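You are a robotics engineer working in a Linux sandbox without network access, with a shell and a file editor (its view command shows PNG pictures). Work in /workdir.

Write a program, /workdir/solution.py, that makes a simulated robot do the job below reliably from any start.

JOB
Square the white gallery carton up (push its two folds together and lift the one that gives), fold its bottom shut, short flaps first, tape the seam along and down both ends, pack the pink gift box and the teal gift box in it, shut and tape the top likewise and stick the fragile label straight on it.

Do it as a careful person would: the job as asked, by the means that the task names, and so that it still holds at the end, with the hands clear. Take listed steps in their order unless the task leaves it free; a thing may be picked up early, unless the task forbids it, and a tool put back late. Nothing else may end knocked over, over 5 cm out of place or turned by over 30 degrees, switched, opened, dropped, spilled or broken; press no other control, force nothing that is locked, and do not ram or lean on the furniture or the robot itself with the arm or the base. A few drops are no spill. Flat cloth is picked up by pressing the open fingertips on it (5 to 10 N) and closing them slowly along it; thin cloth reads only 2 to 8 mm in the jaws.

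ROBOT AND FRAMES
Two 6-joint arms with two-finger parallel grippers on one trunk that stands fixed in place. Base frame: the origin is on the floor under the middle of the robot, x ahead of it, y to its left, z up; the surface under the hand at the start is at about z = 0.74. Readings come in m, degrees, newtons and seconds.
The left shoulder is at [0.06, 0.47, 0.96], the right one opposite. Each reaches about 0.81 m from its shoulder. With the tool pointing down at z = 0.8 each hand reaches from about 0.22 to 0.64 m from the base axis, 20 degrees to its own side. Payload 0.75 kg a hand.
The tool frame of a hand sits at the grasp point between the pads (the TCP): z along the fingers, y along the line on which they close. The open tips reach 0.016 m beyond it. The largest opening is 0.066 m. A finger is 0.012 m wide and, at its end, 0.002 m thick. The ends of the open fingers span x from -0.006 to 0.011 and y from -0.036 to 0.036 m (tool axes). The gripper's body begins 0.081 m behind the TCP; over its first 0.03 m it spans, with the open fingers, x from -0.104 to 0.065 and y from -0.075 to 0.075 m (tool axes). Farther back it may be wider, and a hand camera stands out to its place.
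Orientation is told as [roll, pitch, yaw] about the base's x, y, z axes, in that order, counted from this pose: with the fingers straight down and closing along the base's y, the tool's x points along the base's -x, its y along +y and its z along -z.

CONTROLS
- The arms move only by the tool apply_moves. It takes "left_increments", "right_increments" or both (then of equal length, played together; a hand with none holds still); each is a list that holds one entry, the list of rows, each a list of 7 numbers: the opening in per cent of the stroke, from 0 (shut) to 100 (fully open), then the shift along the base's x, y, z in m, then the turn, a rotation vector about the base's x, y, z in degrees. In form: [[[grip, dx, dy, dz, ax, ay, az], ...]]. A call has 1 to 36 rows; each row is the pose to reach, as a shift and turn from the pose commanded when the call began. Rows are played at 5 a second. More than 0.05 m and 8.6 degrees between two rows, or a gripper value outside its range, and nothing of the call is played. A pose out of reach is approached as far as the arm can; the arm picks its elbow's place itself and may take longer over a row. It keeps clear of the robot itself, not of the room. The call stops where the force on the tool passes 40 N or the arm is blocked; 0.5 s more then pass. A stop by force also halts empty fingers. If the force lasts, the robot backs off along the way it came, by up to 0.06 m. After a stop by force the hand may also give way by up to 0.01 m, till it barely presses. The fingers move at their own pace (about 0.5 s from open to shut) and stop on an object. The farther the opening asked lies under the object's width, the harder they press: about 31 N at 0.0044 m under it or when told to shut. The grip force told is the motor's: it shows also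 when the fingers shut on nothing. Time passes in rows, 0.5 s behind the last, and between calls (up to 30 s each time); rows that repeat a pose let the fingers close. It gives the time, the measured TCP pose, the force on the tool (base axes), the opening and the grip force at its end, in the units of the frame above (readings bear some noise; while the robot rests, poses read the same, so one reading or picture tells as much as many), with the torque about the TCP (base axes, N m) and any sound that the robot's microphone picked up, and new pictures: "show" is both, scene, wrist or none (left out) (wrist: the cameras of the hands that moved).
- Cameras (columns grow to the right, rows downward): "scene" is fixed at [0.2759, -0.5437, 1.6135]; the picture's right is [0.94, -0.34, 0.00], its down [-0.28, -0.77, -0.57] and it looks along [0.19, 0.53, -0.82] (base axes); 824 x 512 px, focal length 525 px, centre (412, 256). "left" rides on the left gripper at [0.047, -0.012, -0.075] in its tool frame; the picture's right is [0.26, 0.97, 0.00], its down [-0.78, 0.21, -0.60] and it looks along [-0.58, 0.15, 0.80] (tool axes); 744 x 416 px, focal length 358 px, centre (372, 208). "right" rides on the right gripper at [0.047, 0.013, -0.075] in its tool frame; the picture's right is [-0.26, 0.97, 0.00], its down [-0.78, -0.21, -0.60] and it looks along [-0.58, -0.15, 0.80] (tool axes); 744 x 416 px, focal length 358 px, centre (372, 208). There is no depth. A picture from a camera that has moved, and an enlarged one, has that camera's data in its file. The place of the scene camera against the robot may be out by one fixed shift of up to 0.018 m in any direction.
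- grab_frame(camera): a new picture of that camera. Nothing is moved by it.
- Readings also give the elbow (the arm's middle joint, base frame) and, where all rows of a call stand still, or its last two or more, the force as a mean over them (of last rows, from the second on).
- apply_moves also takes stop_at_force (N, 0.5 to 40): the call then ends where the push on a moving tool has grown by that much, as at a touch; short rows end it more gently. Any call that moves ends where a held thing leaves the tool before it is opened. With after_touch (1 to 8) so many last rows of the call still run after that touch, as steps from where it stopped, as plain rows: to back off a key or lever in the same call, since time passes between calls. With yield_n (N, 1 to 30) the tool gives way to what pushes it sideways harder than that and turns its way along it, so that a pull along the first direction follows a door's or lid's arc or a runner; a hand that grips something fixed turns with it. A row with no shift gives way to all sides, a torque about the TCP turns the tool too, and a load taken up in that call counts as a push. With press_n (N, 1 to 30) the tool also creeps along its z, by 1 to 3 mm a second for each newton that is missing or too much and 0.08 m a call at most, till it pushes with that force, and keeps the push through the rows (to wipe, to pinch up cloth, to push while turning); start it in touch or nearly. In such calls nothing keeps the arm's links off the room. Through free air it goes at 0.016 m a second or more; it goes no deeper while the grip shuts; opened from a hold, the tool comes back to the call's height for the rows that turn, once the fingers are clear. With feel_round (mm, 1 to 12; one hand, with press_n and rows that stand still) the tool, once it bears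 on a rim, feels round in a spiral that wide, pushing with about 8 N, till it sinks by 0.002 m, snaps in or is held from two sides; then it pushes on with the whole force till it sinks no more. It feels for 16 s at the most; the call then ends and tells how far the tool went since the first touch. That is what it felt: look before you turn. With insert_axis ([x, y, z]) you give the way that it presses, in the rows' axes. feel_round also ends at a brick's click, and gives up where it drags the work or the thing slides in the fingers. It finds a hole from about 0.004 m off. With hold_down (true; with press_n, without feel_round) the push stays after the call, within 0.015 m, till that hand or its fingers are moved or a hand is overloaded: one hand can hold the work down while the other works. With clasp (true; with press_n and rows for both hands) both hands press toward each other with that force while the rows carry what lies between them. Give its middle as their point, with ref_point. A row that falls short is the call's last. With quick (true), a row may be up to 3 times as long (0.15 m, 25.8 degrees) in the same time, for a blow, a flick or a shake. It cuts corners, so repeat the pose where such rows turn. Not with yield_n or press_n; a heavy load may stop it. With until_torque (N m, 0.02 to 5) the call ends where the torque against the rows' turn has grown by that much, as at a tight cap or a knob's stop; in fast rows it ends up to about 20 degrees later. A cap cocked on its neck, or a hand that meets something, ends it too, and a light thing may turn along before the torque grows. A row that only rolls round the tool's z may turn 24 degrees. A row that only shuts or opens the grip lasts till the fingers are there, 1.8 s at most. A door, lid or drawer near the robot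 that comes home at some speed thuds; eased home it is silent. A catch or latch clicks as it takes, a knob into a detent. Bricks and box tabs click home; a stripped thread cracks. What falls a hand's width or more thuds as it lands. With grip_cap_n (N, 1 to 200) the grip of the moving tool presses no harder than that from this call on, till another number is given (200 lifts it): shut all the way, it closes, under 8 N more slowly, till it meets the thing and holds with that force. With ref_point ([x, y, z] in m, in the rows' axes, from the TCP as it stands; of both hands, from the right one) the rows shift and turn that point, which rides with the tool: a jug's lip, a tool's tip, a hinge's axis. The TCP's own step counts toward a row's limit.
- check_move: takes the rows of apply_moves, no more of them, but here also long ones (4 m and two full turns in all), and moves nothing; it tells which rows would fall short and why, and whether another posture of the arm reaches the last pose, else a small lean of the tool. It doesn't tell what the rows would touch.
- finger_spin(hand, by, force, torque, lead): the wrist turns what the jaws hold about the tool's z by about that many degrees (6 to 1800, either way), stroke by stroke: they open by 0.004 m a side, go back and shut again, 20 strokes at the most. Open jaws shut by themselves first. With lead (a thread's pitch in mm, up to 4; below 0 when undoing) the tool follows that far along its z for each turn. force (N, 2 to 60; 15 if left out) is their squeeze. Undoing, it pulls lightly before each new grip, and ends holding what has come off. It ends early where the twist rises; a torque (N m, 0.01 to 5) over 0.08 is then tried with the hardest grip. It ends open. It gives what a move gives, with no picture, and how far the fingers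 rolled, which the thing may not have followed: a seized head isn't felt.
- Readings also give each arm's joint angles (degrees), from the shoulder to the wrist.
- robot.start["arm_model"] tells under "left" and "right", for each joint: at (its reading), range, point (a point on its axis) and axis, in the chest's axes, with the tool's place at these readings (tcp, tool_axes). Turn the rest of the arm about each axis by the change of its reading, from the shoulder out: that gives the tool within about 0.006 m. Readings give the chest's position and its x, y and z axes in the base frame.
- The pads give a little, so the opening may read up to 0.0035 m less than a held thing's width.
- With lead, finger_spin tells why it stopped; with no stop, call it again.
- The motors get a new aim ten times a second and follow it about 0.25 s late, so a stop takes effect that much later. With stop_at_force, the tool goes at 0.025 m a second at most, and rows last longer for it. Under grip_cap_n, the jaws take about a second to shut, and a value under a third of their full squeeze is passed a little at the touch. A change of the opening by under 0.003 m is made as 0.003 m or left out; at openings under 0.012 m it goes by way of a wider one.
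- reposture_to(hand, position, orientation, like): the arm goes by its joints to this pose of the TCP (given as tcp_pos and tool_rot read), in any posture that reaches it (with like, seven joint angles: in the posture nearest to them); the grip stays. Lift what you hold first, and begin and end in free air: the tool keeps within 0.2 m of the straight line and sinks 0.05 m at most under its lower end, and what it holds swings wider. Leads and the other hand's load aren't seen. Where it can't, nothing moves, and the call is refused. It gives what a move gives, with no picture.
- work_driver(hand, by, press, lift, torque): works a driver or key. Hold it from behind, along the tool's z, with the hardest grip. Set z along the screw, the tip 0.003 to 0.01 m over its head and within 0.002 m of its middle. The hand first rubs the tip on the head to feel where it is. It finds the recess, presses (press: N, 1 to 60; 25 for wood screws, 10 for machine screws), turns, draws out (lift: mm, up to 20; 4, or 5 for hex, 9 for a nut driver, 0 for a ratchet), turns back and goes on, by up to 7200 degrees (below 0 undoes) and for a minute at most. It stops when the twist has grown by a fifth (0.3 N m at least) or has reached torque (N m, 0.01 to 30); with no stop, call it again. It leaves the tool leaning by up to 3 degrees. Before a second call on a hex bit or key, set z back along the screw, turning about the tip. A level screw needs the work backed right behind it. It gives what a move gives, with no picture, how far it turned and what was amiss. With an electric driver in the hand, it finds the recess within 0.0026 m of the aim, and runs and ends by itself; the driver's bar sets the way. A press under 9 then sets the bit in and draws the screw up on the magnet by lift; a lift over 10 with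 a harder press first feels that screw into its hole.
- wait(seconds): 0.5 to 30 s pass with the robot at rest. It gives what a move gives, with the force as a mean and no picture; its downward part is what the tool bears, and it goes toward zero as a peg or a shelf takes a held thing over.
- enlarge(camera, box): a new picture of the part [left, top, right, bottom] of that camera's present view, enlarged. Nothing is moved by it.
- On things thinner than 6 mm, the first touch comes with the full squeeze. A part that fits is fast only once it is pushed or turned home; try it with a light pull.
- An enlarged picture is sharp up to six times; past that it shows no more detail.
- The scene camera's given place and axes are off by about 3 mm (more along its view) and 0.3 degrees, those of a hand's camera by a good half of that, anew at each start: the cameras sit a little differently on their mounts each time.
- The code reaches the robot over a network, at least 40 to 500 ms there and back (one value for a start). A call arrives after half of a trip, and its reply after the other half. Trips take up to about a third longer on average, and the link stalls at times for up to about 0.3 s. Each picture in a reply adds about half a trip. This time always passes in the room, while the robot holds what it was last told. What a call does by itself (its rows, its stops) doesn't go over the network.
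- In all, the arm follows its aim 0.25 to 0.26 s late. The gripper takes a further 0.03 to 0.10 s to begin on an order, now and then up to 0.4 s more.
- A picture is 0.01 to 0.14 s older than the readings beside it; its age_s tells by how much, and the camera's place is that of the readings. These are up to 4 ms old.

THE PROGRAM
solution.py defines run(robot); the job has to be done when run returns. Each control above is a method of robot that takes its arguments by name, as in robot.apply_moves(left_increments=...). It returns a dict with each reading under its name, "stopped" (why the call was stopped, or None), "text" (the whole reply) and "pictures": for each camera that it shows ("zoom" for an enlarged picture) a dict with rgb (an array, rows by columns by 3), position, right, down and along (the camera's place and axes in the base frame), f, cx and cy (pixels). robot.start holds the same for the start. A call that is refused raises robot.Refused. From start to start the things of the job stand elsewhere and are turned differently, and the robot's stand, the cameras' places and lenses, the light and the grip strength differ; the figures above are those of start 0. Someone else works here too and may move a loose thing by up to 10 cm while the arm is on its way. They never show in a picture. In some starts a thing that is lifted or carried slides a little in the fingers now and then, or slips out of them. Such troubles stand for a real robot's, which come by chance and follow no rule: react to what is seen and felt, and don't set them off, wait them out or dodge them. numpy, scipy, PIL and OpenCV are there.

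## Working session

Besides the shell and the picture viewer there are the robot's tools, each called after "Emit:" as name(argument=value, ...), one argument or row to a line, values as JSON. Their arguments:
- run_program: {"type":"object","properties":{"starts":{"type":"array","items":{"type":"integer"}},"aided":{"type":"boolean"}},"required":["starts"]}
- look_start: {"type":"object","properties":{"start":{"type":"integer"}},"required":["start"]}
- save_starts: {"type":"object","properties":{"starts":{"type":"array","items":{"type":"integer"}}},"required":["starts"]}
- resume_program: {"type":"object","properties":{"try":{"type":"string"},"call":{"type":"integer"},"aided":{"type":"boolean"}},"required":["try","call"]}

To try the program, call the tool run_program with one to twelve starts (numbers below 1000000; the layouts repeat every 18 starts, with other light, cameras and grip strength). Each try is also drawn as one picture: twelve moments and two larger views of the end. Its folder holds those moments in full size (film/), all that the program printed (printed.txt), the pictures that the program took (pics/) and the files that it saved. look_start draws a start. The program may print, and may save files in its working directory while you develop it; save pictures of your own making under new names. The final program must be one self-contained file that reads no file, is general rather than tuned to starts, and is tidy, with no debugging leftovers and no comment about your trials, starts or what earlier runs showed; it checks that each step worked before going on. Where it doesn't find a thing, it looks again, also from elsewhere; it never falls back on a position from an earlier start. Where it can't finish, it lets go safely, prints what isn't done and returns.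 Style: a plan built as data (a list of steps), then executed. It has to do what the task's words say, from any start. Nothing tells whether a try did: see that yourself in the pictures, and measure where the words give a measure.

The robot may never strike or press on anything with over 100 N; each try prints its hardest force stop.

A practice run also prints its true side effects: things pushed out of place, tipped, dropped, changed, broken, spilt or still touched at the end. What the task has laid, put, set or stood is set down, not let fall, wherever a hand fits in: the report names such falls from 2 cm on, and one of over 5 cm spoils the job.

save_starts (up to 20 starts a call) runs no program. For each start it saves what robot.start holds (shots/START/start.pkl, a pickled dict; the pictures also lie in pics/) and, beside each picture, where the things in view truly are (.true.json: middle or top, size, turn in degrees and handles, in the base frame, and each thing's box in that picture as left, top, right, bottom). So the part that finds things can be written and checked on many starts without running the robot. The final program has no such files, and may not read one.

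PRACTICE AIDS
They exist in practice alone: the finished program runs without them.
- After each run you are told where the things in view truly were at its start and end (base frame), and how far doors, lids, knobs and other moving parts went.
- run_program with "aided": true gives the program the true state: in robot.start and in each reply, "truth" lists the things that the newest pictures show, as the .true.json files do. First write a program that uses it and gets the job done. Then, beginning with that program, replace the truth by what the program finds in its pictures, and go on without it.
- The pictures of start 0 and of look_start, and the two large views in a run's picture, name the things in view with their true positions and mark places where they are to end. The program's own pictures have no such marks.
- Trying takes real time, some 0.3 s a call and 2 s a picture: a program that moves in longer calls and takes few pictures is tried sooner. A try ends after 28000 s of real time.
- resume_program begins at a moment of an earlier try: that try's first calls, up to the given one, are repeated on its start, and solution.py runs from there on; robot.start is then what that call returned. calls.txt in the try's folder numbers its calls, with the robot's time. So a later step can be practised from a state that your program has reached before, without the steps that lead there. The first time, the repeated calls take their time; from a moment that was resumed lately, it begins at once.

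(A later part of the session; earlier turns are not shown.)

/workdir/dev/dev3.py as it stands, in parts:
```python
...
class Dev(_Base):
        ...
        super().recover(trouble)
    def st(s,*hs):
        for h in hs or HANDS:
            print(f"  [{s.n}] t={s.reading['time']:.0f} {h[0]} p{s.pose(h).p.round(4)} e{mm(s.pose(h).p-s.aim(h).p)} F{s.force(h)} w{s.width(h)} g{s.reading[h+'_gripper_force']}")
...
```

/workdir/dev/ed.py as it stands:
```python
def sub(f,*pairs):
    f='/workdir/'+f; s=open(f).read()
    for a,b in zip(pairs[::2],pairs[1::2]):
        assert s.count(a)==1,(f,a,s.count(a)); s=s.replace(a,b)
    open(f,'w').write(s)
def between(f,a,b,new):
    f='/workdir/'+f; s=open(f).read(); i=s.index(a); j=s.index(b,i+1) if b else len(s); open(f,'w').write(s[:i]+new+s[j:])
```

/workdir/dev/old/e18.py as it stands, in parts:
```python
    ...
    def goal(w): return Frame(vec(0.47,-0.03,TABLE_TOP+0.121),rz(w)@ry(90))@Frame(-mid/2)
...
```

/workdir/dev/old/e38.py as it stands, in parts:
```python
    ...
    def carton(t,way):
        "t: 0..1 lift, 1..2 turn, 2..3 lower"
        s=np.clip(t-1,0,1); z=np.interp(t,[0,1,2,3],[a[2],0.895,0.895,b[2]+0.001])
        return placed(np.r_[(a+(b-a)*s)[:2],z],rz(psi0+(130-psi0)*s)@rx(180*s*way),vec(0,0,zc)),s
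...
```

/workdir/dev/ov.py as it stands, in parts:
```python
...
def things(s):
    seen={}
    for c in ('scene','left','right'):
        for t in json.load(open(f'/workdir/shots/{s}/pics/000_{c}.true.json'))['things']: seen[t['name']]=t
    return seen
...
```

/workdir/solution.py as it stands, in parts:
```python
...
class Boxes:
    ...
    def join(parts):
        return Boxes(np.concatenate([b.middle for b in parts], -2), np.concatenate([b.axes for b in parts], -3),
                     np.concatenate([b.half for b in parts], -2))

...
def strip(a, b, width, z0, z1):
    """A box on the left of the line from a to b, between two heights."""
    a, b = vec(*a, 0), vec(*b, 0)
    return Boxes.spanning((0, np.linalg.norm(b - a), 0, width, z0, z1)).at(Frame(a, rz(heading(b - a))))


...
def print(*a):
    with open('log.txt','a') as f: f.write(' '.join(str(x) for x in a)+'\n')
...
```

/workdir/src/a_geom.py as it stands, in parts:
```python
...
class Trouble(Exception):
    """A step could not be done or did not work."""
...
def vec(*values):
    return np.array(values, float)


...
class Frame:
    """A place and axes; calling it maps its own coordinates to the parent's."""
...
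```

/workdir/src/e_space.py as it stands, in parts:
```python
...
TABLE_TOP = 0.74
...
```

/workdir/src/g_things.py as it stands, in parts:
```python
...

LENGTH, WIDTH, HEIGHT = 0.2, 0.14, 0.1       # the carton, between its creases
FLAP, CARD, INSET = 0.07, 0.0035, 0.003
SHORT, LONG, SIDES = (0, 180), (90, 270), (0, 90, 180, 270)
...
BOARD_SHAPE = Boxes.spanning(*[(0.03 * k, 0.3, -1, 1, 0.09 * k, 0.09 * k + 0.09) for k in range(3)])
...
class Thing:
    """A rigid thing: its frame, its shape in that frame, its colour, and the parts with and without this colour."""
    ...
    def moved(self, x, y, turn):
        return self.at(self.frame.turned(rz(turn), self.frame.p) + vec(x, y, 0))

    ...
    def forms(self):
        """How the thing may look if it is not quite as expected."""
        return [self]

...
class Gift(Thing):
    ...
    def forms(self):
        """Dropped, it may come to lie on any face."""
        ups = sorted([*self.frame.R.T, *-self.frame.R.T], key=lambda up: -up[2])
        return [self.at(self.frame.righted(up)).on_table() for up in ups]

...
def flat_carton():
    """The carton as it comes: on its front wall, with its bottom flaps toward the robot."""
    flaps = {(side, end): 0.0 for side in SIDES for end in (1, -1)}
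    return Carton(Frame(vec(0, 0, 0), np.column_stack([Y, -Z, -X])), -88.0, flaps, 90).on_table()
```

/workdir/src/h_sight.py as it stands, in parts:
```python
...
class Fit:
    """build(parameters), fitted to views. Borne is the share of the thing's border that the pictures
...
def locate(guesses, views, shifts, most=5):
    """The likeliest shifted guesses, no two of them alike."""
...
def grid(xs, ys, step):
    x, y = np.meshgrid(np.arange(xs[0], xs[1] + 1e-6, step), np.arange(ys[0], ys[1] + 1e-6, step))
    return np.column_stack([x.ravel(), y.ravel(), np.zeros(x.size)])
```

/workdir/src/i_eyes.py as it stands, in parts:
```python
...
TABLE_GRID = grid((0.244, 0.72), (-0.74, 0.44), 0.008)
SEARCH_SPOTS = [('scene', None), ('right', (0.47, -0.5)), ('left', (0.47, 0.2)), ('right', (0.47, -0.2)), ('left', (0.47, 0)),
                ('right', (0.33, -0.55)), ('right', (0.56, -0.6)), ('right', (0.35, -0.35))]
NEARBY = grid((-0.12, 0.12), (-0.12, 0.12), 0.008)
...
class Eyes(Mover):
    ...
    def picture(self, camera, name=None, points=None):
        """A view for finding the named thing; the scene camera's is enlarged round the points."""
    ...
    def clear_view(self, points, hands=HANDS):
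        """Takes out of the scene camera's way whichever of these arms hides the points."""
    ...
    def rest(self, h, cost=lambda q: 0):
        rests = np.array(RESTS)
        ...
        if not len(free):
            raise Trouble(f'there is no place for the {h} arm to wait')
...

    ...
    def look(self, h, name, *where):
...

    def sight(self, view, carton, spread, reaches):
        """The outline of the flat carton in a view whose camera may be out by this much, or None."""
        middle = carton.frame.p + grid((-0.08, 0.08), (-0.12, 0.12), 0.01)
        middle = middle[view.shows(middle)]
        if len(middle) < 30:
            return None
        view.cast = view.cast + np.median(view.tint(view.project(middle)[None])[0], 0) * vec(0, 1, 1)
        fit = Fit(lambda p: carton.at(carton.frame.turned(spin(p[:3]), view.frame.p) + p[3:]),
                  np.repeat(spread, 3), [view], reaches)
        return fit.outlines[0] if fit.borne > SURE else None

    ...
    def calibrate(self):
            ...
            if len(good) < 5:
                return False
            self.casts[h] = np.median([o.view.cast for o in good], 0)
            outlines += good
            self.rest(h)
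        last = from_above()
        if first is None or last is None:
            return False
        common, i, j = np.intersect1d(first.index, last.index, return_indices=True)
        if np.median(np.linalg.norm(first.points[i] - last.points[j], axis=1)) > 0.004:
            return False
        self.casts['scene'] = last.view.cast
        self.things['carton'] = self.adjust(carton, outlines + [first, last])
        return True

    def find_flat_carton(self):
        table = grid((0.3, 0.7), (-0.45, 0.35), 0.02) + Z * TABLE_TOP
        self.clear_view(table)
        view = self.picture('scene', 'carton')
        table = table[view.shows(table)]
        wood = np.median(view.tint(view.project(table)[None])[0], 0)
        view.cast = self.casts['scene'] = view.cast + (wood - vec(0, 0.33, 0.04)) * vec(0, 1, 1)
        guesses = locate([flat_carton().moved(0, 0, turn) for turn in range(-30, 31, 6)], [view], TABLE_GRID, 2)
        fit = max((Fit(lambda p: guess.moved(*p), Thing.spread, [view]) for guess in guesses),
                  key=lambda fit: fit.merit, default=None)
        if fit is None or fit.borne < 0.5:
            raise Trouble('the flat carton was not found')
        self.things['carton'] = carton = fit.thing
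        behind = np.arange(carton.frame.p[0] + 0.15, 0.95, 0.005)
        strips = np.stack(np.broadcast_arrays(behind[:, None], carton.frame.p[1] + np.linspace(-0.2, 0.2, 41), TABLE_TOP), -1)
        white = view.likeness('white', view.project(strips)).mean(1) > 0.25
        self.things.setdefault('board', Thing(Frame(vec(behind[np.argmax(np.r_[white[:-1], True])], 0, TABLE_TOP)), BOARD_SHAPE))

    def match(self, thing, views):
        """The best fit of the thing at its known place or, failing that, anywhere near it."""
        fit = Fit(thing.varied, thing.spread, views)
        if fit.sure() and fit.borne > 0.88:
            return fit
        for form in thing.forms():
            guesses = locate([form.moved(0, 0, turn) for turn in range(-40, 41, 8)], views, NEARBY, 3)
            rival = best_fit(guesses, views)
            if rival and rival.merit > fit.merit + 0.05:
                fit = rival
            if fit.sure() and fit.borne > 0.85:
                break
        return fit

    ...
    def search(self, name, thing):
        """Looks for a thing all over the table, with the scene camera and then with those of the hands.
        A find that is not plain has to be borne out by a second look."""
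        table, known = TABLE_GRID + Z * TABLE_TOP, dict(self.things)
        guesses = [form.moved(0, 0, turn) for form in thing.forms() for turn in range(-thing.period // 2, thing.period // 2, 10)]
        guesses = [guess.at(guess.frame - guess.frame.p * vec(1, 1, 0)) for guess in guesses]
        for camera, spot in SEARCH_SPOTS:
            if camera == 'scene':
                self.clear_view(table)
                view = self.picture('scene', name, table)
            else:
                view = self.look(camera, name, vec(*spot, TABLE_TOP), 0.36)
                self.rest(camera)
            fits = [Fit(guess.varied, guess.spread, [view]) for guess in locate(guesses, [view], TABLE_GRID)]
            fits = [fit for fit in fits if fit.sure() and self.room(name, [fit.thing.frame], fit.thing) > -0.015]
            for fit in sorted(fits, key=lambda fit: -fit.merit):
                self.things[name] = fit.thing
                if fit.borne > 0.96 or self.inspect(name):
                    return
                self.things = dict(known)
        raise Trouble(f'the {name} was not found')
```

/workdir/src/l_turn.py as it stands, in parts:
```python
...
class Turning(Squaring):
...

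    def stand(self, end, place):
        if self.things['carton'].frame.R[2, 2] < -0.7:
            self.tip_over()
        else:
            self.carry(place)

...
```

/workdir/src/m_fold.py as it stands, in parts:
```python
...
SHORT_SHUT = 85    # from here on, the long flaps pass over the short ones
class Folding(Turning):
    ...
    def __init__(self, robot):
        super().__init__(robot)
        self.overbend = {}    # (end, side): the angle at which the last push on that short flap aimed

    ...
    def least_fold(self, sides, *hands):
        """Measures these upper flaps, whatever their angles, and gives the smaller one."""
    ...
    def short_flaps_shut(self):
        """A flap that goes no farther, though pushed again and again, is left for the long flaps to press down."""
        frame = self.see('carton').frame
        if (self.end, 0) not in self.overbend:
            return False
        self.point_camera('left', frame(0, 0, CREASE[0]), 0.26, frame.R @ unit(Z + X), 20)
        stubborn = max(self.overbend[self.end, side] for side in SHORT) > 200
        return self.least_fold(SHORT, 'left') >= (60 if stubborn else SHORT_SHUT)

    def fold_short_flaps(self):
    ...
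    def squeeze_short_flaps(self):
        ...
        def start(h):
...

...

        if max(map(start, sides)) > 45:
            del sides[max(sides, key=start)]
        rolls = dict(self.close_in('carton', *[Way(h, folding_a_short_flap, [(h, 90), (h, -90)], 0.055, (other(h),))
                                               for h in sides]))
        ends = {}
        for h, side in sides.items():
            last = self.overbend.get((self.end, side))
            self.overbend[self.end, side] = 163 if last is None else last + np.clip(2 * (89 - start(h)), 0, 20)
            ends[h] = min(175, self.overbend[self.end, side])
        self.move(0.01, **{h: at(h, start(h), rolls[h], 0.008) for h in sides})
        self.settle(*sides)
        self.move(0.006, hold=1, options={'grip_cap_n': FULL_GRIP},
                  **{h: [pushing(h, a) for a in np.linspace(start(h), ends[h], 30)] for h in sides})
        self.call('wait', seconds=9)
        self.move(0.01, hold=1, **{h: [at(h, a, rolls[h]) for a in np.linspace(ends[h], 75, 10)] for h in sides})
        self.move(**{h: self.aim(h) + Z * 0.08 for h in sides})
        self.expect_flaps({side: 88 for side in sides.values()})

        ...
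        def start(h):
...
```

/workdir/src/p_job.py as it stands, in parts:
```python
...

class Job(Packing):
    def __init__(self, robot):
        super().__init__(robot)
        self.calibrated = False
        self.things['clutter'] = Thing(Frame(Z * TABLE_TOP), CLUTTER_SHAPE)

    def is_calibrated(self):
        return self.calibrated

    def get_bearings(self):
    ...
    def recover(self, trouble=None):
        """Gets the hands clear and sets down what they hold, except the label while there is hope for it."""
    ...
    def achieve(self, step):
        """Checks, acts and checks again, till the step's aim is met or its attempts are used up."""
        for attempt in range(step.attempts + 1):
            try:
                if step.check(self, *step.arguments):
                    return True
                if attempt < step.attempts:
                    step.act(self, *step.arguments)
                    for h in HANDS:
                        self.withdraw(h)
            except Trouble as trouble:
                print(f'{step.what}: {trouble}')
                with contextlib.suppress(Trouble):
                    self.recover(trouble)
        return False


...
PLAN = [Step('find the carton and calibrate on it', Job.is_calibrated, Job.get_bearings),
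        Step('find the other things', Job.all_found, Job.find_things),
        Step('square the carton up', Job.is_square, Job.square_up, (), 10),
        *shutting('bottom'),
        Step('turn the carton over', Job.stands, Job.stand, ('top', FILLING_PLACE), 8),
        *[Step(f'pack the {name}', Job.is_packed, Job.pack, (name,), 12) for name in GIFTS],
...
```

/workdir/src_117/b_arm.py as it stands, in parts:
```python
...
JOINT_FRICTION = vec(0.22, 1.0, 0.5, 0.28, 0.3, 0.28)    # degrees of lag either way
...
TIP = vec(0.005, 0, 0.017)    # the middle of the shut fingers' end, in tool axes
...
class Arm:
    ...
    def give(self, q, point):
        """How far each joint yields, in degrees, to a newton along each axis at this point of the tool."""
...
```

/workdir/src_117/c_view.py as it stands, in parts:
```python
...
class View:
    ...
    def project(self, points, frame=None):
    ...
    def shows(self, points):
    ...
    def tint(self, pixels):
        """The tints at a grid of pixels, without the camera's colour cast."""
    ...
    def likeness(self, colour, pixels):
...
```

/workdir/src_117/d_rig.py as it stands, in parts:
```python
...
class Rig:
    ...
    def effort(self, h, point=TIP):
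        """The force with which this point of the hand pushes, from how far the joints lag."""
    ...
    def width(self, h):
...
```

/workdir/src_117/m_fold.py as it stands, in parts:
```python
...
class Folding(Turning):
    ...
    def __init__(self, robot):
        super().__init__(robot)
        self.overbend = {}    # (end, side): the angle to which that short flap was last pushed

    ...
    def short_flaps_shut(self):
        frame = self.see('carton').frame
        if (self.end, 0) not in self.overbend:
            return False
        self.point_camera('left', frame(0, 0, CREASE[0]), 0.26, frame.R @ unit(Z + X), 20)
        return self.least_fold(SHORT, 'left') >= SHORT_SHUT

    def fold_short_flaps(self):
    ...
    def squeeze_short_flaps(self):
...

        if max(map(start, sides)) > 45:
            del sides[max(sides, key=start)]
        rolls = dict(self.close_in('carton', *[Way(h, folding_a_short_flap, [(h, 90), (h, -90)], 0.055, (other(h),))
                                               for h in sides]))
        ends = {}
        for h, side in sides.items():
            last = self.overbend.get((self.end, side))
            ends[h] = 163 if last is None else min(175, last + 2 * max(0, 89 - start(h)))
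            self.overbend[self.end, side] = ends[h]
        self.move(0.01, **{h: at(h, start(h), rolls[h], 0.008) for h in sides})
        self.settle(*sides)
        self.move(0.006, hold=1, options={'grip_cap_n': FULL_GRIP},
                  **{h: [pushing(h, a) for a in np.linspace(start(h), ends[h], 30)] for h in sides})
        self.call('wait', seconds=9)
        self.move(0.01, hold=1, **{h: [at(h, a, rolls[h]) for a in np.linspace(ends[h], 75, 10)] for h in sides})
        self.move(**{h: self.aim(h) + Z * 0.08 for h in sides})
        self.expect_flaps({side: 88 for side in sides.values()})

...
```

```bash
cd /workdir; cat > /tmp/e4.py <<'E'
exec(open('/workdir/dev/ed.py').read())
sub('src/m_fold.py','''        """A flap that goes no farther, though pushed again and again, is left for the long flaps to press down."""
''','',
'''        stubborn = max(self.overbend[self.end, side] for side in SHORT) > 200
        return self.least_fold(SHORT, 'left') >= (60 if stubborn else SHORT_SHUT)
''','''        return self.least_fold(SHORT, 'left') >= SHORT_SHUT
''',
'''            self.overbend[self.end, side] = 163 if last is None else last + np.clip(2 * (89 - start(h)), 0, 20)
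            ends[h] = min(175, self.overbend[self.end, side])
''','''            ends[h] = 163 if last is None else min(175, last + 2 * max(0, 89 - start(h)))
            self.overbend[self.end, side] = ends[h]
''',
'''the angle at which the last push on that short flap aimed''','''the angle to which that short flap was last pushed''')
E
python3 /tmp/e4.py; diff src/m_fold.py src_117/m_fold.py; python3 dev/dry.py; cat src/c_view.py src/d_rig.py
```

```text
126,127d125
<         if max(map(start, sides)) < 12 and not self.is_at(FOLDING_PLACE, 0.02, 7):
<             return self.carry(FOLDING_PLACE)
0 ok [(0.38, 'relaying_a_box')] ['push_wall:124 l-trunk 3']
1 ok [] ['slide:58 l-pink gift box -9', 'slide:59 l-pink gift box -2']
2 ok [] ['slide:58 l-pink gift box -5', 'slide:59 l-pink gift box -5']
3 ok [] []
4 ok [] ['push_wall:124 l-trunk 3']
5 ok [] []
6 ok [] []
7 ok [] []
8 ok [] []
9 ok [] []
10 ok [] []
11 ok [] []
12 ok [] ['push_wall:124 l-trunk 3']
13 ok [(0.39, 'laying_the_label')] ['slide:58 l-teal gift box -10', 'slide:59 l-teal gift box -9', 'steady_carton:252 l-feeder -1', 'tape:151 l-feeder 2']
14 ok [] ['push_wall:124 l-trunk 3']
15 ok [] ['push_wall:124 l-trunk 3']
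16 ok [] []
17 ok [] []
# ----------------------------------------------------------------- cameras

CAMERA_PLACE = {'left': vec(0.047, -0.012, -0.075), 'right': vec(0.047, 0.013, -0.075)}


def ramp(x, zero, one):
    return np.clip((x - zero) / (one - zero), 0, 1)


# How well a tint (light, warm, green) agrees with each colour, from 0 to 1.
COLOURS = {
    'white': lambda light, warm, green: ramp(abs(warm), 0.28, 0.1) * ramp(abs(green), 0.14, 0.08) * ramp(light, -1.3, -0.9),
    'grey': lambda light, warm, green: ramp(warm, 0.25, 0.1) * ramp(abs(green), 0.14, 0.08),
    'pink': lambda light, warm, green: ramp(green, -0.05, -0.11) * ramp(warm, 0.85, 0.65) * ramp(light, -1.7, -1.3),
    'teal': lambda light, warm, green: ramp(green - warm, 0.13, 0.24) * ramp(light, -1.7, -1.3),
    'red': lambda light, warm, green: ramp(green, -0.1, -0.25) * ramp(warm, 0.1, 0.35),
    'tape': lambda light, warm, green: ramp(warm, 0.15, 0.35),
    'glowing': lambda light, warm, green: np.maximum(ramp(warm, 0.6, 0.9), ramp(green, -0.06, -0.16)),
}


class View:
    """A picture, with the camera's place as told and as it truly is."""

    def __init__(self, picture, arm=None, q=None):
        self.rgb = np.asarray(picture['rgb'])[..., :3]
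        self.f, self.centre = picture['f'], vec(picture['cx'], picture['cy']) - 0.5
        axes = np.column_stack([picture['right'], picture['down'], picture['along']])
        self.told = Frame(picture['position'], Rotation.from_matrix(axes).as_matrix())
        self.arm, self.q, self.frame = arm, q, self.told
        self.blockers = self.arms = None    # all boxes that stand in the way, and those of the robot
        self.cast = np.zeros(3)

    def camera(self, errors):
        """The camera's true frame, given the errors of its arm or, for the scene camera, its own."""
        if self.arm is None:
            return Frame(self.told.p + errors[:3] / 1000, spin(errors[3:]) @ self.told.R)
        mount = self.arm.nominal(self.q).inverse() @ self.told
        return self.arm.pose(self.q, errors) @ Frame(mount.p + errors[9:12] / 1000, spin(errors[12:]) @ mount.R)

    def project(self, points, frame=None):
        d = (frame or self.frame).local(points)
        return self.centre + self.f * d[..., :2] / np.maximum(d[..., 2:], 1e-3)

    def rays(self, pixels):
        u = (np.asarray(pixels, float) - self.centre) / self.f
        return np.concatenate([u, np.ones_like(u[..., :1])], -1) @ self.frame.R.T

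    def within(self, pixels):
        return ((pixels > 1) & (pixels < np.array(self.rgb.shape[1::-1]) - 2)).all(-1)

    def shows(self, points):
        return self.within(self.project(points)) & ~self.blockers.hide(self.frame.p, points)

    @cached_property
    def unhidden(self):
        rows, columns = np.mgrid[4:self.rgb.shape[0] + 4:8, 4:self.rgb.shape[1] + 4:8]
        rays = self.rays(np.stack([columns, rows], -1).reshape(-1, 2))
        return ~self.arms.hide(self.frame.p, self.frame.p + rays, 9).reshape(rows.shape)

    def open_at(self, pixels):
        """Whether these pixels lie in the picture and clear of the robot."""
        cells = np.clip(pixels // 8, 0, np.array(self.unhidden.shape[::-1]) - 1).astype(int)
        return self.within(pixels) & self.unhidden[cells[..., 1], cells[..., 0]]

    @cached_property
    def tints(self):
        """Per pixel: the logarithms of brightness, of red over blue and of green over both."""
        red, green, blue = cv2.split(np.log(cv2.GaussianBlur(self.rgb.astype(np.float32), (0, 0), 0.7) + 4))
        light = (red + green + blue) / 3
        return cv2.merge([light - np.percentile(light[::4, ::4], 92), red - blue, green - (red + blue) / 2])

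    def tint(self, pixels):
        """The tints at a grid of pixels, without the camera's colour cast."""
        if not pixels.size:
            return np.zeros(pixels.shape[:-1] + (3,))
        return cv2.remap(self.tints, pixels.astype(np.float32), None, cv2.INTER_LINEAR,
                         borderMode=cv2.BORDER_REPLICATE) - self.cast.astype(np.float32)

    def likeness(self, colour, pixels):
        return COLOURS[colour](*np.moveaxis(self.tint(pixels), -1, 0))


# ------------------------------------------------------------------ motion

class Drive:
    """How far each joint's order has to lead it against sag and friction; learnt on the way."""

    def __init__(self):
        self.up, self.down = JOINT_FRICTION.copy(), -JOINT_FRICTION
        self.way = np.zeros(6)         # the way each joint last went, from -1 to 1
        self.learnt_at = np.full(6, 999.0)

    def order(self, q, way):
        return q - joint_sag(q) + (1 + way) / 2 * self.up + (1 - way) / 2 * self.down

    def learn(self, q, miss):
        miss = 0.6 * np.clip(miss, -1.5, 1.5) * (np.abs(self.way) > 0.8)
        elsewhere = np.abs(q - self.learnt_at).max() > 8
        self.up += miss * ((self.way > 0) | elsewhere)
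        self.down += miss * ((self.way < 0) | elsewhere)
        middle, half = (self.up + self.down) / 2, (self.up - self.down) / 2
        half = np.clip(half, 0.4 * JOINT_FRICTION, 1.8 * JOINT_FRICTION)
        self.up, self.down, self.learnt_at = middle + half, middle - half, q


class Rig:
    """Moves the hands to true poses."""

    def __init__(self, robot):
        self.robot, self.reading = robot, dict(robot.start)
        self.arms = {h: Arm(h) for h in HANDS}
        self.drives = {h: Drive() for h in HANDS}
        self.goal = {h: self.q(h) for h in HANDS}         # joint readings aimed at
        self.command = {h: self.read_pose(h) for h in HANDS}    # what the robot was last told
        self.adrift = set(HANDS)                          # hands whose command is known only roughly
        self.opening = {h: STROKE for h in HANDS}
        self.loads = {h: None for h in HANDS}             # boxes that ride on a tool, in its axes
        self.scene_errors = np.zeros(6)

    def call(self, name, **arguments):
        try:
            reply = getattr(self.robot, name)(**arguments)
        except self.robot.Refused as refusal:
            raise Trouble(f'{name} was refused: {refusal}')
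        self.reading.update(reply)
        return reply

    def read_pose(self, h):
        R = Rotation.from_euler('xyz', self.reading[h + '_tool_rot'], degrees=True).as_matrix()
        return Frame(self.reading[h + '_tcp_pos'], R @ DOWN)

    def q(self, h):
        """The joint readings, refined by the tool pose, which is told more finely."""
        coarse = np.delete(np.array(self.reading[h + '_joint angles'], float), 2)
        pose = self.read_pose(h)
        fine = self.arms[h].solve_nominal(pose.p, pose.R)
        return next((q for q in (fine, flipped(fine)) if np.abs(q - coarse).max() < 0.5), coarse)

    def pose(self, h):
        return self.arms[h].pose(self.q(h))

    def aim(self, h):
        return self.arms[h].pose(self.goal[h])

    def force(self, h):
        return np.array(self.reading[h + '_ft_force'], float)

    def pressing(self, h, frame, force, point=TIP):
        """The pose to aim at so that the hand, stopped at frame, pushes with this force."""
        arm = self.arms[h]
        q = min(arm.solve([frame])[:, 0], key=lambda q: np.abs(wrap(q - self.goal[h])).sum())
        if not np.isfinite(q).all():
            raise Trouble(f'the {h} hand cannot reach {frame.p.round(3)}')
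        return arm.pose(q + arm.give(q, point) @ force)

    def effort(self, h, point=TIP):
        """The force with which this point of the hand pushes, from how far the joints lag."""
        q = self.q(h)
        weight = 1 / (JOINT_FRICTION + 0.2)
        return np.linalg.lstsq(self.arms[h].give(q, point) * weight[:, None], (self.goal[h] - q) * weight)[0]

    def width(self, h):
        return self.reading[h + '_gripper_width']

    def view(self, camera, picture=None):
        picture = picture or self.call('grab_frame', camera=camera)['pictures'][camera]
        view = View(picture) if camera == 'scene' else View(picture, self.arms[camera], self.q(camera))
        view.frame = view.camera(self.scene_errors if camera == 'scene' else self.arms[camera].errors)
        return view

    def repose(self, h, q):
        """Goes to joint readings by an absolute order, after which the command is known exactly.
        Tells whether the robot took the order."""
        pose = self.arms[h].nominal(q - joint_sag(q))
        rpy = Rotation.from_matrix(pose.R @ DOWN).as_euler('xyz', degrees=True)
        try:
            self.call('reposture_to', hand=h, position=pose.p.tolist(), orientation=rpy.tolist(),
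                      like=np.insert(q, 2, 0).tolist())
        except Trouble:
            return False
        self.command[h], self.goal[h], self.drives[h].way = pose, q, np.zeros(6)
        self.adrift.discard(h)
        return True

    def orders(self, tracks):
        """Rows of {hand: (ordered pose, opening, joint angles, way)}, each short enough to be played."""
        last = {h: (self.command[h], self.opening[h], self.goal[h], self.drives[h].way) for h in tracks}
        rows = []
        for i in range(len(next(iter(tracks.values()))[0])):
            row = {}
            for h, (joints, openings) in tracks.items():
                step, way = joints[i] - last[h][2], last[h][3]
                way = way + (np.sign(step) - way) * (1 - np.exp(-(step / 0.03) ** 2))
                row[h] = self.arms[h].nominal(self.drives[h].order(joints[i], way)), openings[i], joints[i], way
            n = 1 + int(max(max(np.linalg.norm(row[h][0].p - last[h][0].p) / 0.049,
                                angle_between(row[h][0].R, last[h][0].R) / 8.4) for h in row))
            rows += [{h: (last[h][0].toward(row[h][0], k / n), *row[h][1:]) for h in row} for k in range(1, n + 1)]
            last = row
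        return rows

    def play(self, tracks, hold=0, **options):
        """Plays {hand: (rows of joint angles, openings)}, then stands for hold rows."""
        rows = self.orders(tracks)
        rows += rows[-1:] * hold
        while rows:
            part = rows[:-(-len(rows) // -(-len(rows) // 36))]
            increments = {h + '_increments': [[[float(np.clip(100 * row[h][1] / STROKE, 0, 100)),
                                                *(row[h][0].p - self.command[h].p).tolist(),
                                                *rotvec(row[h][0].R @ self.command[h].R.T).tolist()] for row in part]]
                          for h in tracks}
            reply = self.call('apply_moves', **increments, **options)
            stopped = reply['stopped']
            self.adrift |= {h for h in HANDS if stopped or f'{h} hand out of reach' in reply['text']}
            if not stopped:
                for h in tracks:
                    self.command[h], self.opening[h], self.goal[h], self.drives[h].way = part[-1][h]
                rows = rows[len(part):]
                continue
            found = re.search(r'row (\d+)', stopped)
            played = int(np.clip(int(found.group(1)), 1, len(part))) if found else 1
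            for h in tracks:
                self.opening[h], self.goal[h], self.drives[h].way = part[played - 1][h][1], self.q(h), np.zeros(6)
                self.command[h] = self.arms[h].nominal(self.goal[h] - joint_sag(self.goal[h]))
            if 'left the tool' not in stopped:
                raise Trouble(f'the move was stopped: {stopped}')
            for h in tracks:
                if self.loads[h] is not None and self.call('wait', seconds=1.5)[h + '_gripper_width'] < 0.015:
                    raise Slipped(stopped)
            rows = rows[played:]    # nothing is lost: a flap has slipped free, or the load has only shifted
            if rows:
                rows = self.orders({h: ([row[h][2] for row in rows], [row[h][1] for row in rows]) for h in tracks})

    def move(self, step=0.03, turn=5.5, hold=0, options=None, **paths):
        """Moves one hand or both along straight pieces. A waypoint is a Frame,
        an opening, or both as a pair; the hands reach their n-th waypoints together."""
        paths = {h: w if isinstance(w, list) else [w] for h, w in paths.items()}
        now = {h: (self.aim(h), self.opening[h]) for h in paths}
        frames, openings = {h: [now[h][0]] for h in paths}, {h: [] for h in paths}
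        for i in range(max(map(len, paths.values()))):
            then = {}
            for h, path in paths.items():
                w = path[min(i, len(path) - 1)]
                then[h] = w if isinstance(w, tuple) else (w, now[h][1]) if isinstance(w, Frame) else (now[h][0], w)
            n = max(1, *(int(np.ceil(max(np.linalg.norm(then[h][0].p - now[h][0].p) / step,
                                         angle_between(now[h][0].R, then[h][0].R) / turn) - 1e-6)) for h in paths))
            for h in paths:
                for t in np.arange(1, n + 1) / n:
                    frames[h].append(now[h][0].toward(then[h][0], t))
                    openings[h].append(now[h][1] + (then[h][1] - now[h][1]) * t)
            now = then
        tracks = {h: (self.arms[h].follow(frames[h], self.goal[h])[1:], openings[h]) for h in paths}
        self.play(tracks, hold, **(options or {}))

    def sweep(self, h, corners, opening=None):
        """Follows straight pieces in joint space. Rows cannot take the wrist through its straight posture."""
        arm, rows, q = self.arms[h], [], self.goal[h]
        for corner in corners:
            line = q + (corner - q) * np.linspace(0, 1, 41)[:, None]
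            _, _, p, R = arm.chain(line)
            cost = np.max([np.linalg.norm(np.diff(p, axis=0), axis=1) / 0.034,
                           np.linalg.norm(rotvec(R[1:] @ R[:-1].transpose(0, 2, 1)), axis=1) / 6.0,
                           np.abs(np.diff(line, axis=0)).max(1) / 8.0], axis=0) + 1e-9
            total = np.r_[0, np.cumsum(cost)]
            n = int(np.ceil(total[-1]))
            rows += [q + (corner - q) * np.interp(total[-1] * (k + 1) / n, total, np.linspace(0, 1, 41))
                     for k in range(n)]
            q = corner
        opening = self.opening[h] if opening is None else opening
        for straight, run in itertools.groupby(range(len(rows)), lambda i: abs(rows[i][4]) < 8):
            run = list(run)
            if not (straight and self.repose(h, rows[min(run[-1] + 1, len(rows) - 1)])):
                self.play({h: ([rows[i] for i in run], [opening] * len(run))})

    def settle(self, *hands, within=0.001, tries=3):
        """Removes what is left of the tracking error, in free air."""
        for _ in range(tries):
            tracks = {}
            for h in hands:
                q, goal = self.q(h), self.goal[h]
                if np.abs(self.aim(h)(TIP) - self.pose(h)(TIP)).max() > within:
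                    self.drives[h].learn(q, goal - q)
                    tracks[h] = [goal], [self.opening[h]]
                    self.goal[h] = np.where(np.abs(goal - q) > JOINT_PLAY, q, goal)
            if not tracks:
                return
            self.play(tracks)
```

```bash
cd /workdir; cat src/h_sight.py; head -12 src/f_mover.py src/c_view.py | cat -A | cut -c1-80 | head -30
```

```text
# ------------------------------------------------- fitting shapes to pictures

STEPS = 24    # samples on either side of an edge
SURE = 0.7    # the share of a thing's border that has to be borne out


class Outline:
    """The edges of a thing that one view shows: pixels, normals, and on which side the thing lies."""

    def __init__(self, view, thing):
        points, ways = thing.edges()
        body, eye = thing.body(), view.frame.p
        index = np.nonzero(view.shows(points))[0]
        index = index[~body.grown(-0.0003).hide(eye, points[index])]
        along = view.project(points[index] + 0.001 * ways[index]) - view.project(points[index])
        scale = view.f / view.frame.local(points[index])[:, 2]
        clear = np.linalg.norm(along, axis=1) > 0.00025 * scale
        self.view, self.index, self.scale = view, index[clear], scale[clear]
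        self.points, self.along = points[self.index], unit(along[clear])
        self.pixels, self.normals = view.project(self.points), self.along[:, ::-1] * vec(1, -1)
        beside = self.pixels + np.multiply.outer(vec(-0.002, -0.0005, 0.0005, 0.002), self.normals * self.scale[:, None])
        coloured = thing.coloured_toward(eye, eye + view.rays(beside.reshape(-1, 2))).reshape(4, -1)
        self.side = np.trunc(vec(1, 1, -1, -1) @ coloured / 2)

    def offsets(self, points, frame=None):
        """How far across its edge each point of another pose of the thing appears, in metres."""
        return ((self.view.project(points[self.index], frame) - self.pixels) * self.normals).sum(1) / self.scale

    def profiles(self, colour, reach):
        """Across each edge: how much the picture looks like an edge there, and like the thing's border."""
        across = np.linspace(-reach, reach, 2 * STEPS + 1) * self.scale[:, None]
        lines = self.pixels[:, None] + across[..., None] * self.normals[:, None]
        gap = np.maximum(0.8, 1.5 * reach / STEPS * self.scale)[:, None, None] * self.normals[:, None]
        run = (0.0012 * self.scale)[:, None, None] * self.along[:, None]
        change = sum(self.view.tint(lines + gap + k * run) - self.view.tint(lines - gap + k * run) for k in (-1, 0, 1))
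        strength = np.linalg.norm(change * vec(1, 1.5, 1.5), axis=-1) / 3
        like = sum(self.view.likeness(colour, lines - k * gap) - self.view.likeness(colour, lines + k * gap)
                   for k in (0.5, 1.5, 3)) / 3
        seen = self.view.within(lines)
        return seen * strength / (strength + 0.15), seen * like * self.side[:, None]

    def judge(self, colour):
        """Marks the points at which the picture has an edge, and those at which it has the thing's border.
        Gives the evidence for the outline as a whole."""
        edge, border = (profile[:, STEPS - 2:STEPS + 3].max(1) for profile in self.profiles(colour, 0.014))
        inner = self.pixels - self.normals * (self.side * np.maximum(2, 0.002 * self.scale))[:, None]
        self.sharp = edge > 0.4
        self.borne = (border > 0.25) | self.sharp & (self.side != 0) & (self.view.likeness(colour, inner[None])[0] > 0.2)
        return (edge - 0.35).sum() + (border - 0.25 * np.abs(self.side)).sum()


def climb(profiles, slopes, start, reach):
    """The change of parameters, in spreads, that lays the edges best on their profiles."""
    random, n = np.random.default_rng(0), len(start)
    slopes = (slopes * STEPS / reach).astype(np.float32)
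    rows = np.arange(len(profiles), dtype=np.float32)
    profiles = profiles.astype(np.float32)

    def score(changes):
        columns = STEPS + changes.astype(np.float32) @ slopes.T
        values = cv2.remap(profiles, columns, np.broadcast_to(rows, columns.shape).copy(), cv2.INTER_LINEAR,
                           borderValue=0.1)
        return values.sum(1) - ((start + changes) ** 2).sum(1)

    moving = np.maximum((np.abs(slopes) > 0.2 * np.abs(slopes).max(0)).mean(0), 0.02) ** -0.5
    metric = (slopes * moving).T @ (slopes * moving) / len(slopes) / (0.35 * STEPS) ** 2 + np.eye(n)
    spread = np.linalg.inv(metric)
    best, cover = np.zeros(n), spread
    for _ in range(12):
        changes = random.multivariate_normal(best, cover, 300)
        elite = changes[np.argsort(-score(changes))[:30]]
        cover = 0.3 * cover + 0.7 * (elite - best).T @ (elite - best) / len(elite) * 0.7
        best = elite.mean(0)
    for size in (2.0, 0.3):
        for k in range(n):
            changes = best + np.outer(np.linspace(-size, size, 41), np.eye(n)[k]) / np.sqrt(metric[k, k])
            best = changes[np.argmax(score(changes))]
    return best


class Fit:
    """build(parameters), fitted to views. Borne is the share of the thing's border that the pictures
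    bear out; slack is how loosely they fix each parameter, in spreads."""

    def __init__(self, build, spread, views, reaches=(0.024, 0.009, 0.004)):
        spread = np.asarray(spread, float)
        p, self.borne, self.merit, self.slack = np.zeros(len(spread)), 0.0, 0.0, np.ones(len(spread))
        for reach in reaches + (None,):
            self.thing = build(p * spread)
            self.outlines = [o for o in (Outline(view, self.thing) for view in views) if len(o.index)]
            border = sum(np.abs(o.side).sum() for o in self.outlines)
            if border < 8:
                return
            nudged = [build((p + 0.01 * e) * spread).edges()[0] for e in np.eye(len(p))]
            slopes = np.concatenate([np.column_stack([o.offsets(points) / 0.01 for points in nudged])
                                     for o in self.outlines])
            if reach:
                profiles = np.concatenate([sum(o.profiles(self.thing.colour, reach)) for o in self.outlines])
                p = p + climb(profiles, slopes, p, reach)
        for o in self.outlines:
            o.judge(self.thing.colour)
        widest = max(self.outlines, key=lambda o: np.abs(o.side).sum())
        self.borne = max(sum(o.borne.sum() for o in self.outlines) / border,
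                         widest.borne.sum() / (np.abs(widest.side).sum() + 5))
        firm = slopes[np.concatenate([o.sharp | o.borne for o in self.outlines])] / 0.004
        self.slack = np.sqrt(np.diag(np.linalg.inv(firm.T @ firm + np.eye(len(p)))))
        self.merit = self.sure() + self.borne + len(firm) / (len(slopes) + 20)

    def sure(self):
        return self.borne > SURE and (self.slack[:3] < (0.4, 0.4, 0.75)).all()


def border_contrast(thing, views, shifts):
    """For each shift of the thing, how well its colour ends at its border, from -1 to 1."""
    score, count = np.zeros(len(shifts)), np.zeros(len(shifts))
    points, ways = thing.edges()
    some = np.linspace(0, len(points) - 1, min(len(points), 240)).astype(int)
    points, ways = points[some], ways[some]
    tiles = np.round(shifts / 0.12) @ vec(1, 100, 0)
    for view in views:
        for tile in np.unique(tiles):
            here = tiles == tile
            eye = view.frame.p - shifts[here].mean(0)
            aside = unit(np.cross(ways, points - eye))
            behind, ahead = (thing.coloured_toward(eye, points + s * 0.0007 * aside) for s in (-1, 1))
            border = behind != ahead
            if not border.any():
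                continue
            outward = aside[border] * np.where(behind[border], 0.007, -0.007)[:, None]
            inner, outer = (view.project(points[border] + s * outward + shifts[here, None]) for s in (-1, 1))
            seen = view.open_at(inner) & view.open_at(outer)
            contrast = view.likeness(thing.colour, inner) - view.likeness(thing.colour, outer)
            score[here] += (seen * contrast).mean(1)
            count[here] += seen.mean(1)
    return score / (np.maximum(count, 0.6) + 0.2)


def locate(guesses, views, shifts, most=5):
    """The likeliest shifted guesses, no two of them alike."""
    found = []
    for thing in guesses:
        faces = thing.body().faces(3)
        pixels = [view.project(faces + shifts[:, None]) for view in views]
        likely = shifts[np.max([view.open_at(p) * view.likeness(thing.colour, p)
                                for view, p in zip(views, pixels)], axis=(0, 2)) > 0.5]
        if len(likely):
            scores = border_contrast(thing, views, likely)
            found.append((scores.max(), thing.at(thing.frame + likely[np.argmax(scores)])))
    best = []
    for _, thing in sorted(found, key=lambda f: -f[0]):
        if not any(np.abs(thing.edges()[0] - better.edges()[0]).max() < 0.025 for better in best):
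            best.append(thing)
        if len(best) == most:
            break
    return best


def evidence(thing, views):
    return sum(outline.judge(thing.colour) for outline in (Outline(view, thing) for view in views) if len(outline.index))


def best_fit(things, views):
    return max((Fit(thing.varied, thing.spread, views) for thing in things), key=lambda fit: fit.merit, default=None)


def grid(xs, ys, step):
    x, y = np.meshgrid(np.arange(xs[0], xs[1] + 1e-6, step), np.arange(ys[0], ys[1] + 1e-6, step))
    return np.column_stack([x.ravel(), y.ravel(), np.zeros(x.size)])


==> src/f_mover.py <==$
class Mover(Rig):$
    """Finds postures and ways for the hands among the things on the table."""$
$
    def __init__(self, robot):$
        super().__init__(robot)$
        self.things = {}    # what stands on the table, by name$
$
    def tool(self, h, opening=None, skip=0):$
        hand = hand_boxes(self.opening[h] if opening is None else opening, skip)
        return hand if self.loads[h] is None else Boxes.join([hand, self.loads[h
$
    def surroundings(self, h, ignore=()):$
$
==> src/c_view.py <==$
# ----------------------------------------------------------------- cameras$
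$
CAMERA_PLACE = {'left': vec(0.047, -0.012, -0.075), 'right': vec(0.047, 0.013, -
$
$
def ramp(x, zero, one):$
    return np.clip((x - zero) / (one - zero), 0, 1)$
$
$
# How well a tint (light, warm, green) agrees with each colour, from 0 to 1.$
COLOURS = {$
    'white': lambda light, warm, green: ramp(abs(warm), 0.28, 0.1) * ramp(abs(gr
```

```bash
cd /workdir; cat > dev/final <<'E'
#!/usr/bin/env python3
"builds the clean solution.py and lists names that are defined but never used"
import glob,re,ast,collections
parts=[open(f).read().strip('\n') for f in sorted(glob.glob('/workdir/src/[a-y]_*.py'))]
s='\n\n\n'.join(parts)+'\n'
open('/workdir/solution.py','w').write(s)
t=ast.parse(s); words=collections.Counter(re.findall(r'\w+',s)); names=set()
for n in ast.walk(t):
    if isinstance(n,(ast.FunctionDef,ast.ClassDef)): names.add(n.name)
    elif isinstance(n,ast.Name) and isinstance(n.ctx,ast.Store): names.add(n.id)
    elif isinstance(n,ast.Attribute) and isinstance(n.ctx,ast.Store): names.add(n.attr)
    elif isinstance(n,ast.alias): names.add((n.asname or n.name))
    elif isinstance(n,ast.arg): names.add(n.arg)
print('unused',[n for n in names if words[n]<2],'lines',s.count('\n'),'longest',max(map(len,s.split('\n'))))
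for f in ast.walk(t):
    if isinstance(f,ast.FunctionDef):
        st={n.id for n in ast.walk(f) if isinstance(n,ast.Name) and isinstance(n.ctx,ast.Store)}|{a.arg for a in f.args.args}
        ld={n.id for n in ast.walk(f) if isinstance(n,ast.Name) and isinstance(n.ctx,ast.Load)}
        if st-ld-{'_','self'}: print(f.name,st-ld-{'_','self'})
E
chmod +x dev/final; dev/final; grep -n "effort" dev/*.py src/*.py | cut -c1-100; head -20 solution.py
```

```text
unused ['common', '__add__', 'HEIGHT', '__sub__', 'map_coordinates', 'effort', '__matmul__', '__call__'] lines 2633 longest 137
calibrate {'common'}
stand {'end'}
dev/dev3.py:168:    print(f' {g.n} {tag} carton',mm(F.local(D.frame.p)),'roller',mm(F.local(G(GUN_RO
src/d_rig.py:74:    def effort(self, h, point=TIP):
import contextlib
import copy
import itertools
import re
from collections import namedtuple
from functools import cached_property

import cv2
import numpy as np
from scipy.ndimage import map_coordinates
from scipy.optimize import least_squares
from scipy.spatial.transform import Rotation

# ---------------------------------------------------------------- geometry

X, Y, Z = np.eye(3)
DOWN = np.diag([-1.0, 1.0, -1.0])    # tool axes with the fingers straight down


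class Trouble(Exception):
```

```bash
cd /workdir; cat > /tmp/e5.py <<'E'
exec(open('/workdir/dev/ed.py').read())
sub('src/a_geom.py','from scipy.ndimage import map_coordinates\n','',
'import contextlib\n','''"""Squares a flat carton up, tapes its bottom, packs two gift boxes, tapes its top and labels it.

The job is the list PLAN at the end. Each step has a check, made from fresh pictures, and an act that is
repeated till the check holds. Things are found by fitting the edges of their shapes to the pictures.
Lengths are in metres and angles in degrees.
"""
import contextlib
''')
sub('src/g_things.py','LENGTH, WIDTH, HEIGHT = 0.2, 0.14, 0.1       # the carton','LENGTH, WIDTH = 0.2, 0.14    # the carton')
between('src/d_rig.py','    def effort(','    def width(','')
sub('src/i_eyes.py','common, i, j =','_, i, j =',
'''SEARCH_SPOTS = [('scene', None), ('right', (0.47, -0.5)), ('left', (0.47, 0.2)), ('right', (0.47, -0.2)), ('left', (0.47, 0)),
''','''SEARCH_SPOTS = [('right', (0.47, -0.5)), ('left', (0.47, 0.2)), ('right', (0.47, -0.2)), ('left', (0.47, 0)),
''',
'''        table, known = TABLE_GRID + Z * TABLE_TOP, dict(self.things)
        guesses = [form.moved(0, 0, turn) for form in thing.forms() for turn in range(-thing.period // 2, thing.period // 2, 10)]
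''','''        table, known = TABLE_GRID + Z * TABLE_TOP, dict(self.things)
        turns = range(-thing.period // 2, thing.period // 2, 10)
        guesses = [form.moved(0, 0, turn) for form in thing.forms() for turn in turns]
''',
'''        for camera, spot in SEARCH_SPOTS:
            if camera == 'scene':
                self.clear_view(table)
                view = self.picture('scene', name, table)
            else:
                view = self.look(camera, name, vec(*spot, TABLE_TOP), 0.36)
                self.rest(camera)
''','''        self.clear_view(table)
        for view in self.survey(name, self.picture('scene', name, table)):
''',
'''    def sight(self, view''','''    def survey(self, name, first):
        """Views of the table for finding a thing: this one, then those of the hands from spot after spot."""
        yield first
        for h, spot in SEARCH_SPOTS:
            view = self.look(h, name, vec(*spot, TABLE_TOP), 0.36)
            self.rest(h)
            yield view

    def sight(self, view''')
between('src/i_eyes.py','    def find_flat_carton','    def match(','''    def find_flat_carton(self):
        """The bare wood gives each view's colour cast. The leaflet board is the next white thing behind the carton."""
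        table = grid((0.3, 0.7), (-0.45, 0.35), 0.02) + Z * TABLE_TOP
        self.clear_view(table)
        scene = self.picture('scene', 'carton')
        for view in self.survey('carton', scene):
            wood = np.median(view.tint(view.project(table[view.shows(table)])[None])[0], 0)
            view.cast = view.cast + (wood - vec(0, 0.33, 0.04)) * vec(0, 1, 1)
            guesses = locate([flat_carton().moved(0, 0, turn) for turn in range(-30, 31, 6)], [view], TABLE_GRID, 2)
            fit = max((Fit(lambda p: guess.moved(*p), Thing.spread, [view]) for guess in guesses),
                      key=lambda fit: fit.merit, default=None)
            if fit is not None and fit.borne > 0.5:
                break
        else:
            raise Trouble('the flat carton was not found')
        self.things['carton'], self.casts['scene'] = fit.thing, scene.cast
        x, y, _ = fit.thing.frame.p
        behind = np.arange(x + 0.15, 0.95, 0.005)
        strips = np.stack(np.broadcast_arrays(behind[:, None], y + np.linspace(-0.2, 0.2, 41), TABLE_TOP), -1)
        white = scene.likeness('white', scene.project(strips)).mean(1) > 0.25
        foot = behind[np.argmax(np.r_[white[:-1], True])]
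        self.things.setdefault('board', Thing(Frame(vec(foot, 0, TABLE_TOP)), BOARD_SHAPE))

''')
sub('src/l_turn.py','def stand(self, end, place)','def stand(self, _end, place)')
sub('src/p_job.py','''            except Trouble as trouble:
                print(f'{step.what}: {trouble}')
                with contextlib.suppress(Trouble):
''','''            except FAULTS as trouble:
                print(f'{step.what}: {trouble}')
                with contextlib.suppress(*FAULTS):
''','''            with contextlib.suppress(Trouble):
                job.recover()''','''            with contextlib.suppress(*FAULTS):
                job.recover()''',
'''class Job(Packing):
''','''FAULTS = Trouble, LookupError, ValueError    # after any of these, the hands are cleared and the step is taken up again


class Job(Packing):
    """Works through the steps, and clears up after those that go wrong."""

''')
sub('dev/dev3.py','    def st(s,*hs):','''    def effort(self, h, point=TIP):
        q = self.q(h); weight = 1 / (JOINT_FRICTION + 0.2)
        return np.linalg.lstsq(self.arms[h].give(q, point) * weight[:, None], (self.goal[h] - q) * weight)[0]
    def st(s,*hs):''')
E
python3 /tmp/e5.py; dev/final; awk 'length>122 {print FILENAME": "FNR": "$0}' src/*.py
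```

```text
unused ['__call__', '_end', '__sub__', '__add__', '__matmul__'] lines 2646 longest 137
stand {'_end'}
src/c_view.py: 12:     'white': lambda light, warm, green: ramp(abs(warm), 0.28, 0.1) * ramp(abs(green), 0.14, 0.08) * ramp(light, -1.3, -0.9),
src/f_mover.py: 85:         return shape.carried(np.array([f.p for f in frames]), np.array([f.R for f in frames])).gaps(Boxes.join(others)).min()
src/g_things.py: 115:     dull = Boxes.join([disc(GUN_ROLLER, ROLLER_RADIUS, 0.026), strip((0.072, 0.028), (-0.035, 0.028), 0.056, -0.03, -0.027),
src/g_things.py: 150:         flaps = [10 if end == 1 and in_work or 4 < self.flaps[side, end] < 80 else 0.3 for end in (1, -1) for side in SIDES]
src/g_things.py: 179:             return [self] + [self.sheared(skew).on_table() for skew in (-88, -63, -40, -15, 5) if abs(skew - self.skew) > 10]
src/g_things.py: 231:         return Boxes.join([self.boxes(), Boxes.spanning((-LENGTH / 2, LENGTH / 2, -across, across, -0.001, 0.001)).at(self.frame)])
src/i_eyes.py: 136:             return self.sight(self.picture('scene', 'carton', carton.edges()[0]), carton, (0.4, 0.012), (0.03, 0.012, 0.005))
src/j_hands.py: 15:     return placed(point, R, min((corner + Y * y for corner in (LEAD, TRAIL) for y in (-0.002, 0.002)), key=lambda c: R[2] @ c))
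src/j_hands.py: 65:             fits.append(Fit(lambda p: thing.at(pose @ Frame(p[:3], spin(p[3:] + Y * swing)) @ grip.inverse()), play, views))
src/k_square.py: 43:             return [on(base, angle, *option, 0.04), on(base, angle, *option, 0.004), on(base, 0, *option), on(place, 0, *option)]
src/k_square.py: 127:         self.go('right', [self.scoop(-0.02, angle) for angle in range(140, 74, -5)] + [self.scoop(-0.02, 75, 0.15, 0.04)], 0.012)
src/l_turn.py: 55:             return [(side, roll, lean, turn) for side in sides for lean in (0, 15, -15) for roll in (1, -1) for turn in turns]
src/m_fold.py: 124:             return [at(h, start(h), *option, 0.025) + Z * 0.02] + [at(h, a, *option) for a in np.linspace(start(h), 90, 7)]
src/m_fold.py: 135:         self.move(0.008, **{h: [at(h, a, *ways[h]) for a in range(90, 39, -10)] + [at(h, 40, *ways[h], 0.03)] for h in sides})
src/n_tape.py: 247:         swept = [self.own_boxes('right', q) for q in self.arms['right'].follow([self.aim('right')] + way, self.goal['right'])]
src/n_tape.py: 255:         """The roller sets in as high as it holds without climbing the corner. At the end the gun tips back onto its blade."""
src/o_pack.py: 79:             return [(-yaw * self.arms[h].side, pitch, way) for way in ways[:2] for pitch in (30, 45, 60) for yaw in (45, 20, 70)]
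src/o_pack.py: 107:         self.reorient(h, name, [frame.R[2].round()], (0, 25, -25), [wrap(way - heading(frame.R[:, 2])) for way in (125, 150)])
src/o_pack.py: 171:             return [inside(turn, *place) @ grip for place in ((0, 0.19 + FLOOR - floor), (0, 0.05), (x, 0.045), (x, 0.008 + abs(x) / 7))]
src/o_pack.py: 232:             ways = self.choose('left', laying_the_label, [(yaw, roll) for yaw in (0, -10, 10, -20, 20) for roll in (90, -90)],
```

```bash
cd /workdir; awk 'length>120 && length<=122 {print FILENAME": "FNR": "$0}' src/*.py
```

```text
src/f_mover.py: 83:         others = [TRUNK] + [one.boxes() for other_name, one in self.things.items() if other_name not in (name, 'clutter')]
src/g_things.py: 124:         return [self.at(Frame(self.frame.p, rz(heading(self.frame.R[:, 0])) @ rx(roll))).on_table() for roll in (0, 180)]
src/h_sight.py: 21:         beside = self.pixels + np.multiply.outer(vec(-0.002, -0.0005, 0.0005, 0.002), self.normals * self.scale[:, None])
src/h_sight.py: 48:         self.borne = (border > 0.25) | self.sharp & (self.side != 0) & (self.view.likeness(colour, inner[None])[0] > 0.2)
src/h_sight.py: 159:     return sum(outline.judge(thing.colour) for outline in (Outline(view, thing) for view in views) if len(outline.index))
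src/i_eyes.py: 81:         self.travel(h, self.lookouts(h, point, [distance], facing, within)[0], STROKE if self.loads[h] is None else None)
src/i_eyes.py: 140:             postures = np.array(self.lookouts(h, carton.frame.p + Y * 0.05 * self.arms[h].side, (0.3, 0.23, 0.38), Z, 58))
src/j_hands.py: 122:                 best = max(best, (arm_boxes(self.arms[h], q, tool).gaps(around, 0.01).sum(), frames), key=lambda b: b[0])
src/k_square.py: 29:         ys = np.clip(max(carton.base().p[1], -0.1) + vec(0, -0.02, 0.02, -0.035, 0.04, -0.05, 0.07, -0.07), -0.17, -0.02)
src/k_square.py: 46:             (h, -yaw * self.arms[h].side, pitch) for pitch in (25, 40, 55) for yaw in (45, 20, 70)], 0.0) for h in spots])
src/l_turn.py: 96:             return [(x, y) for y in (-0.1, -0.13, -0.16) for x in (0.46, 0.48) if self.room('carton', way(x, y)) > 0.008]
src/n_tape.py: 62:             turning = [Frame(spot, aimed(yaw, 0, roll)) for yaw in start + np.linspace(0, (turn - start) % 360 - way, 7)]
src/n_tape.py: 167:         return self.things['carton'].level().local(self.pose('right')(grip.turned(rz(-twist), grip.p).local(GUN_ROLLER)))
src/o_pack.py: 27:         return (np.abs(self.things['carton'].frame.local(self.things[name].middle())[:2]) < vec(LENGTH, WIDTH) / 2).all()
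src/o_pack.py: 84:         self.go(h, [self.pressing(h, frame, 2 * unit(end.p - start.p) - Z * 6) for frame in (start, end)], 0.005, hold=1)
src/o_pack.py: 272:             self.go('left', [dab(*where, x, 0.018), dab(*where, x, 0.004), self.pressing('left', dab(*where, x), -Z * 6),
```

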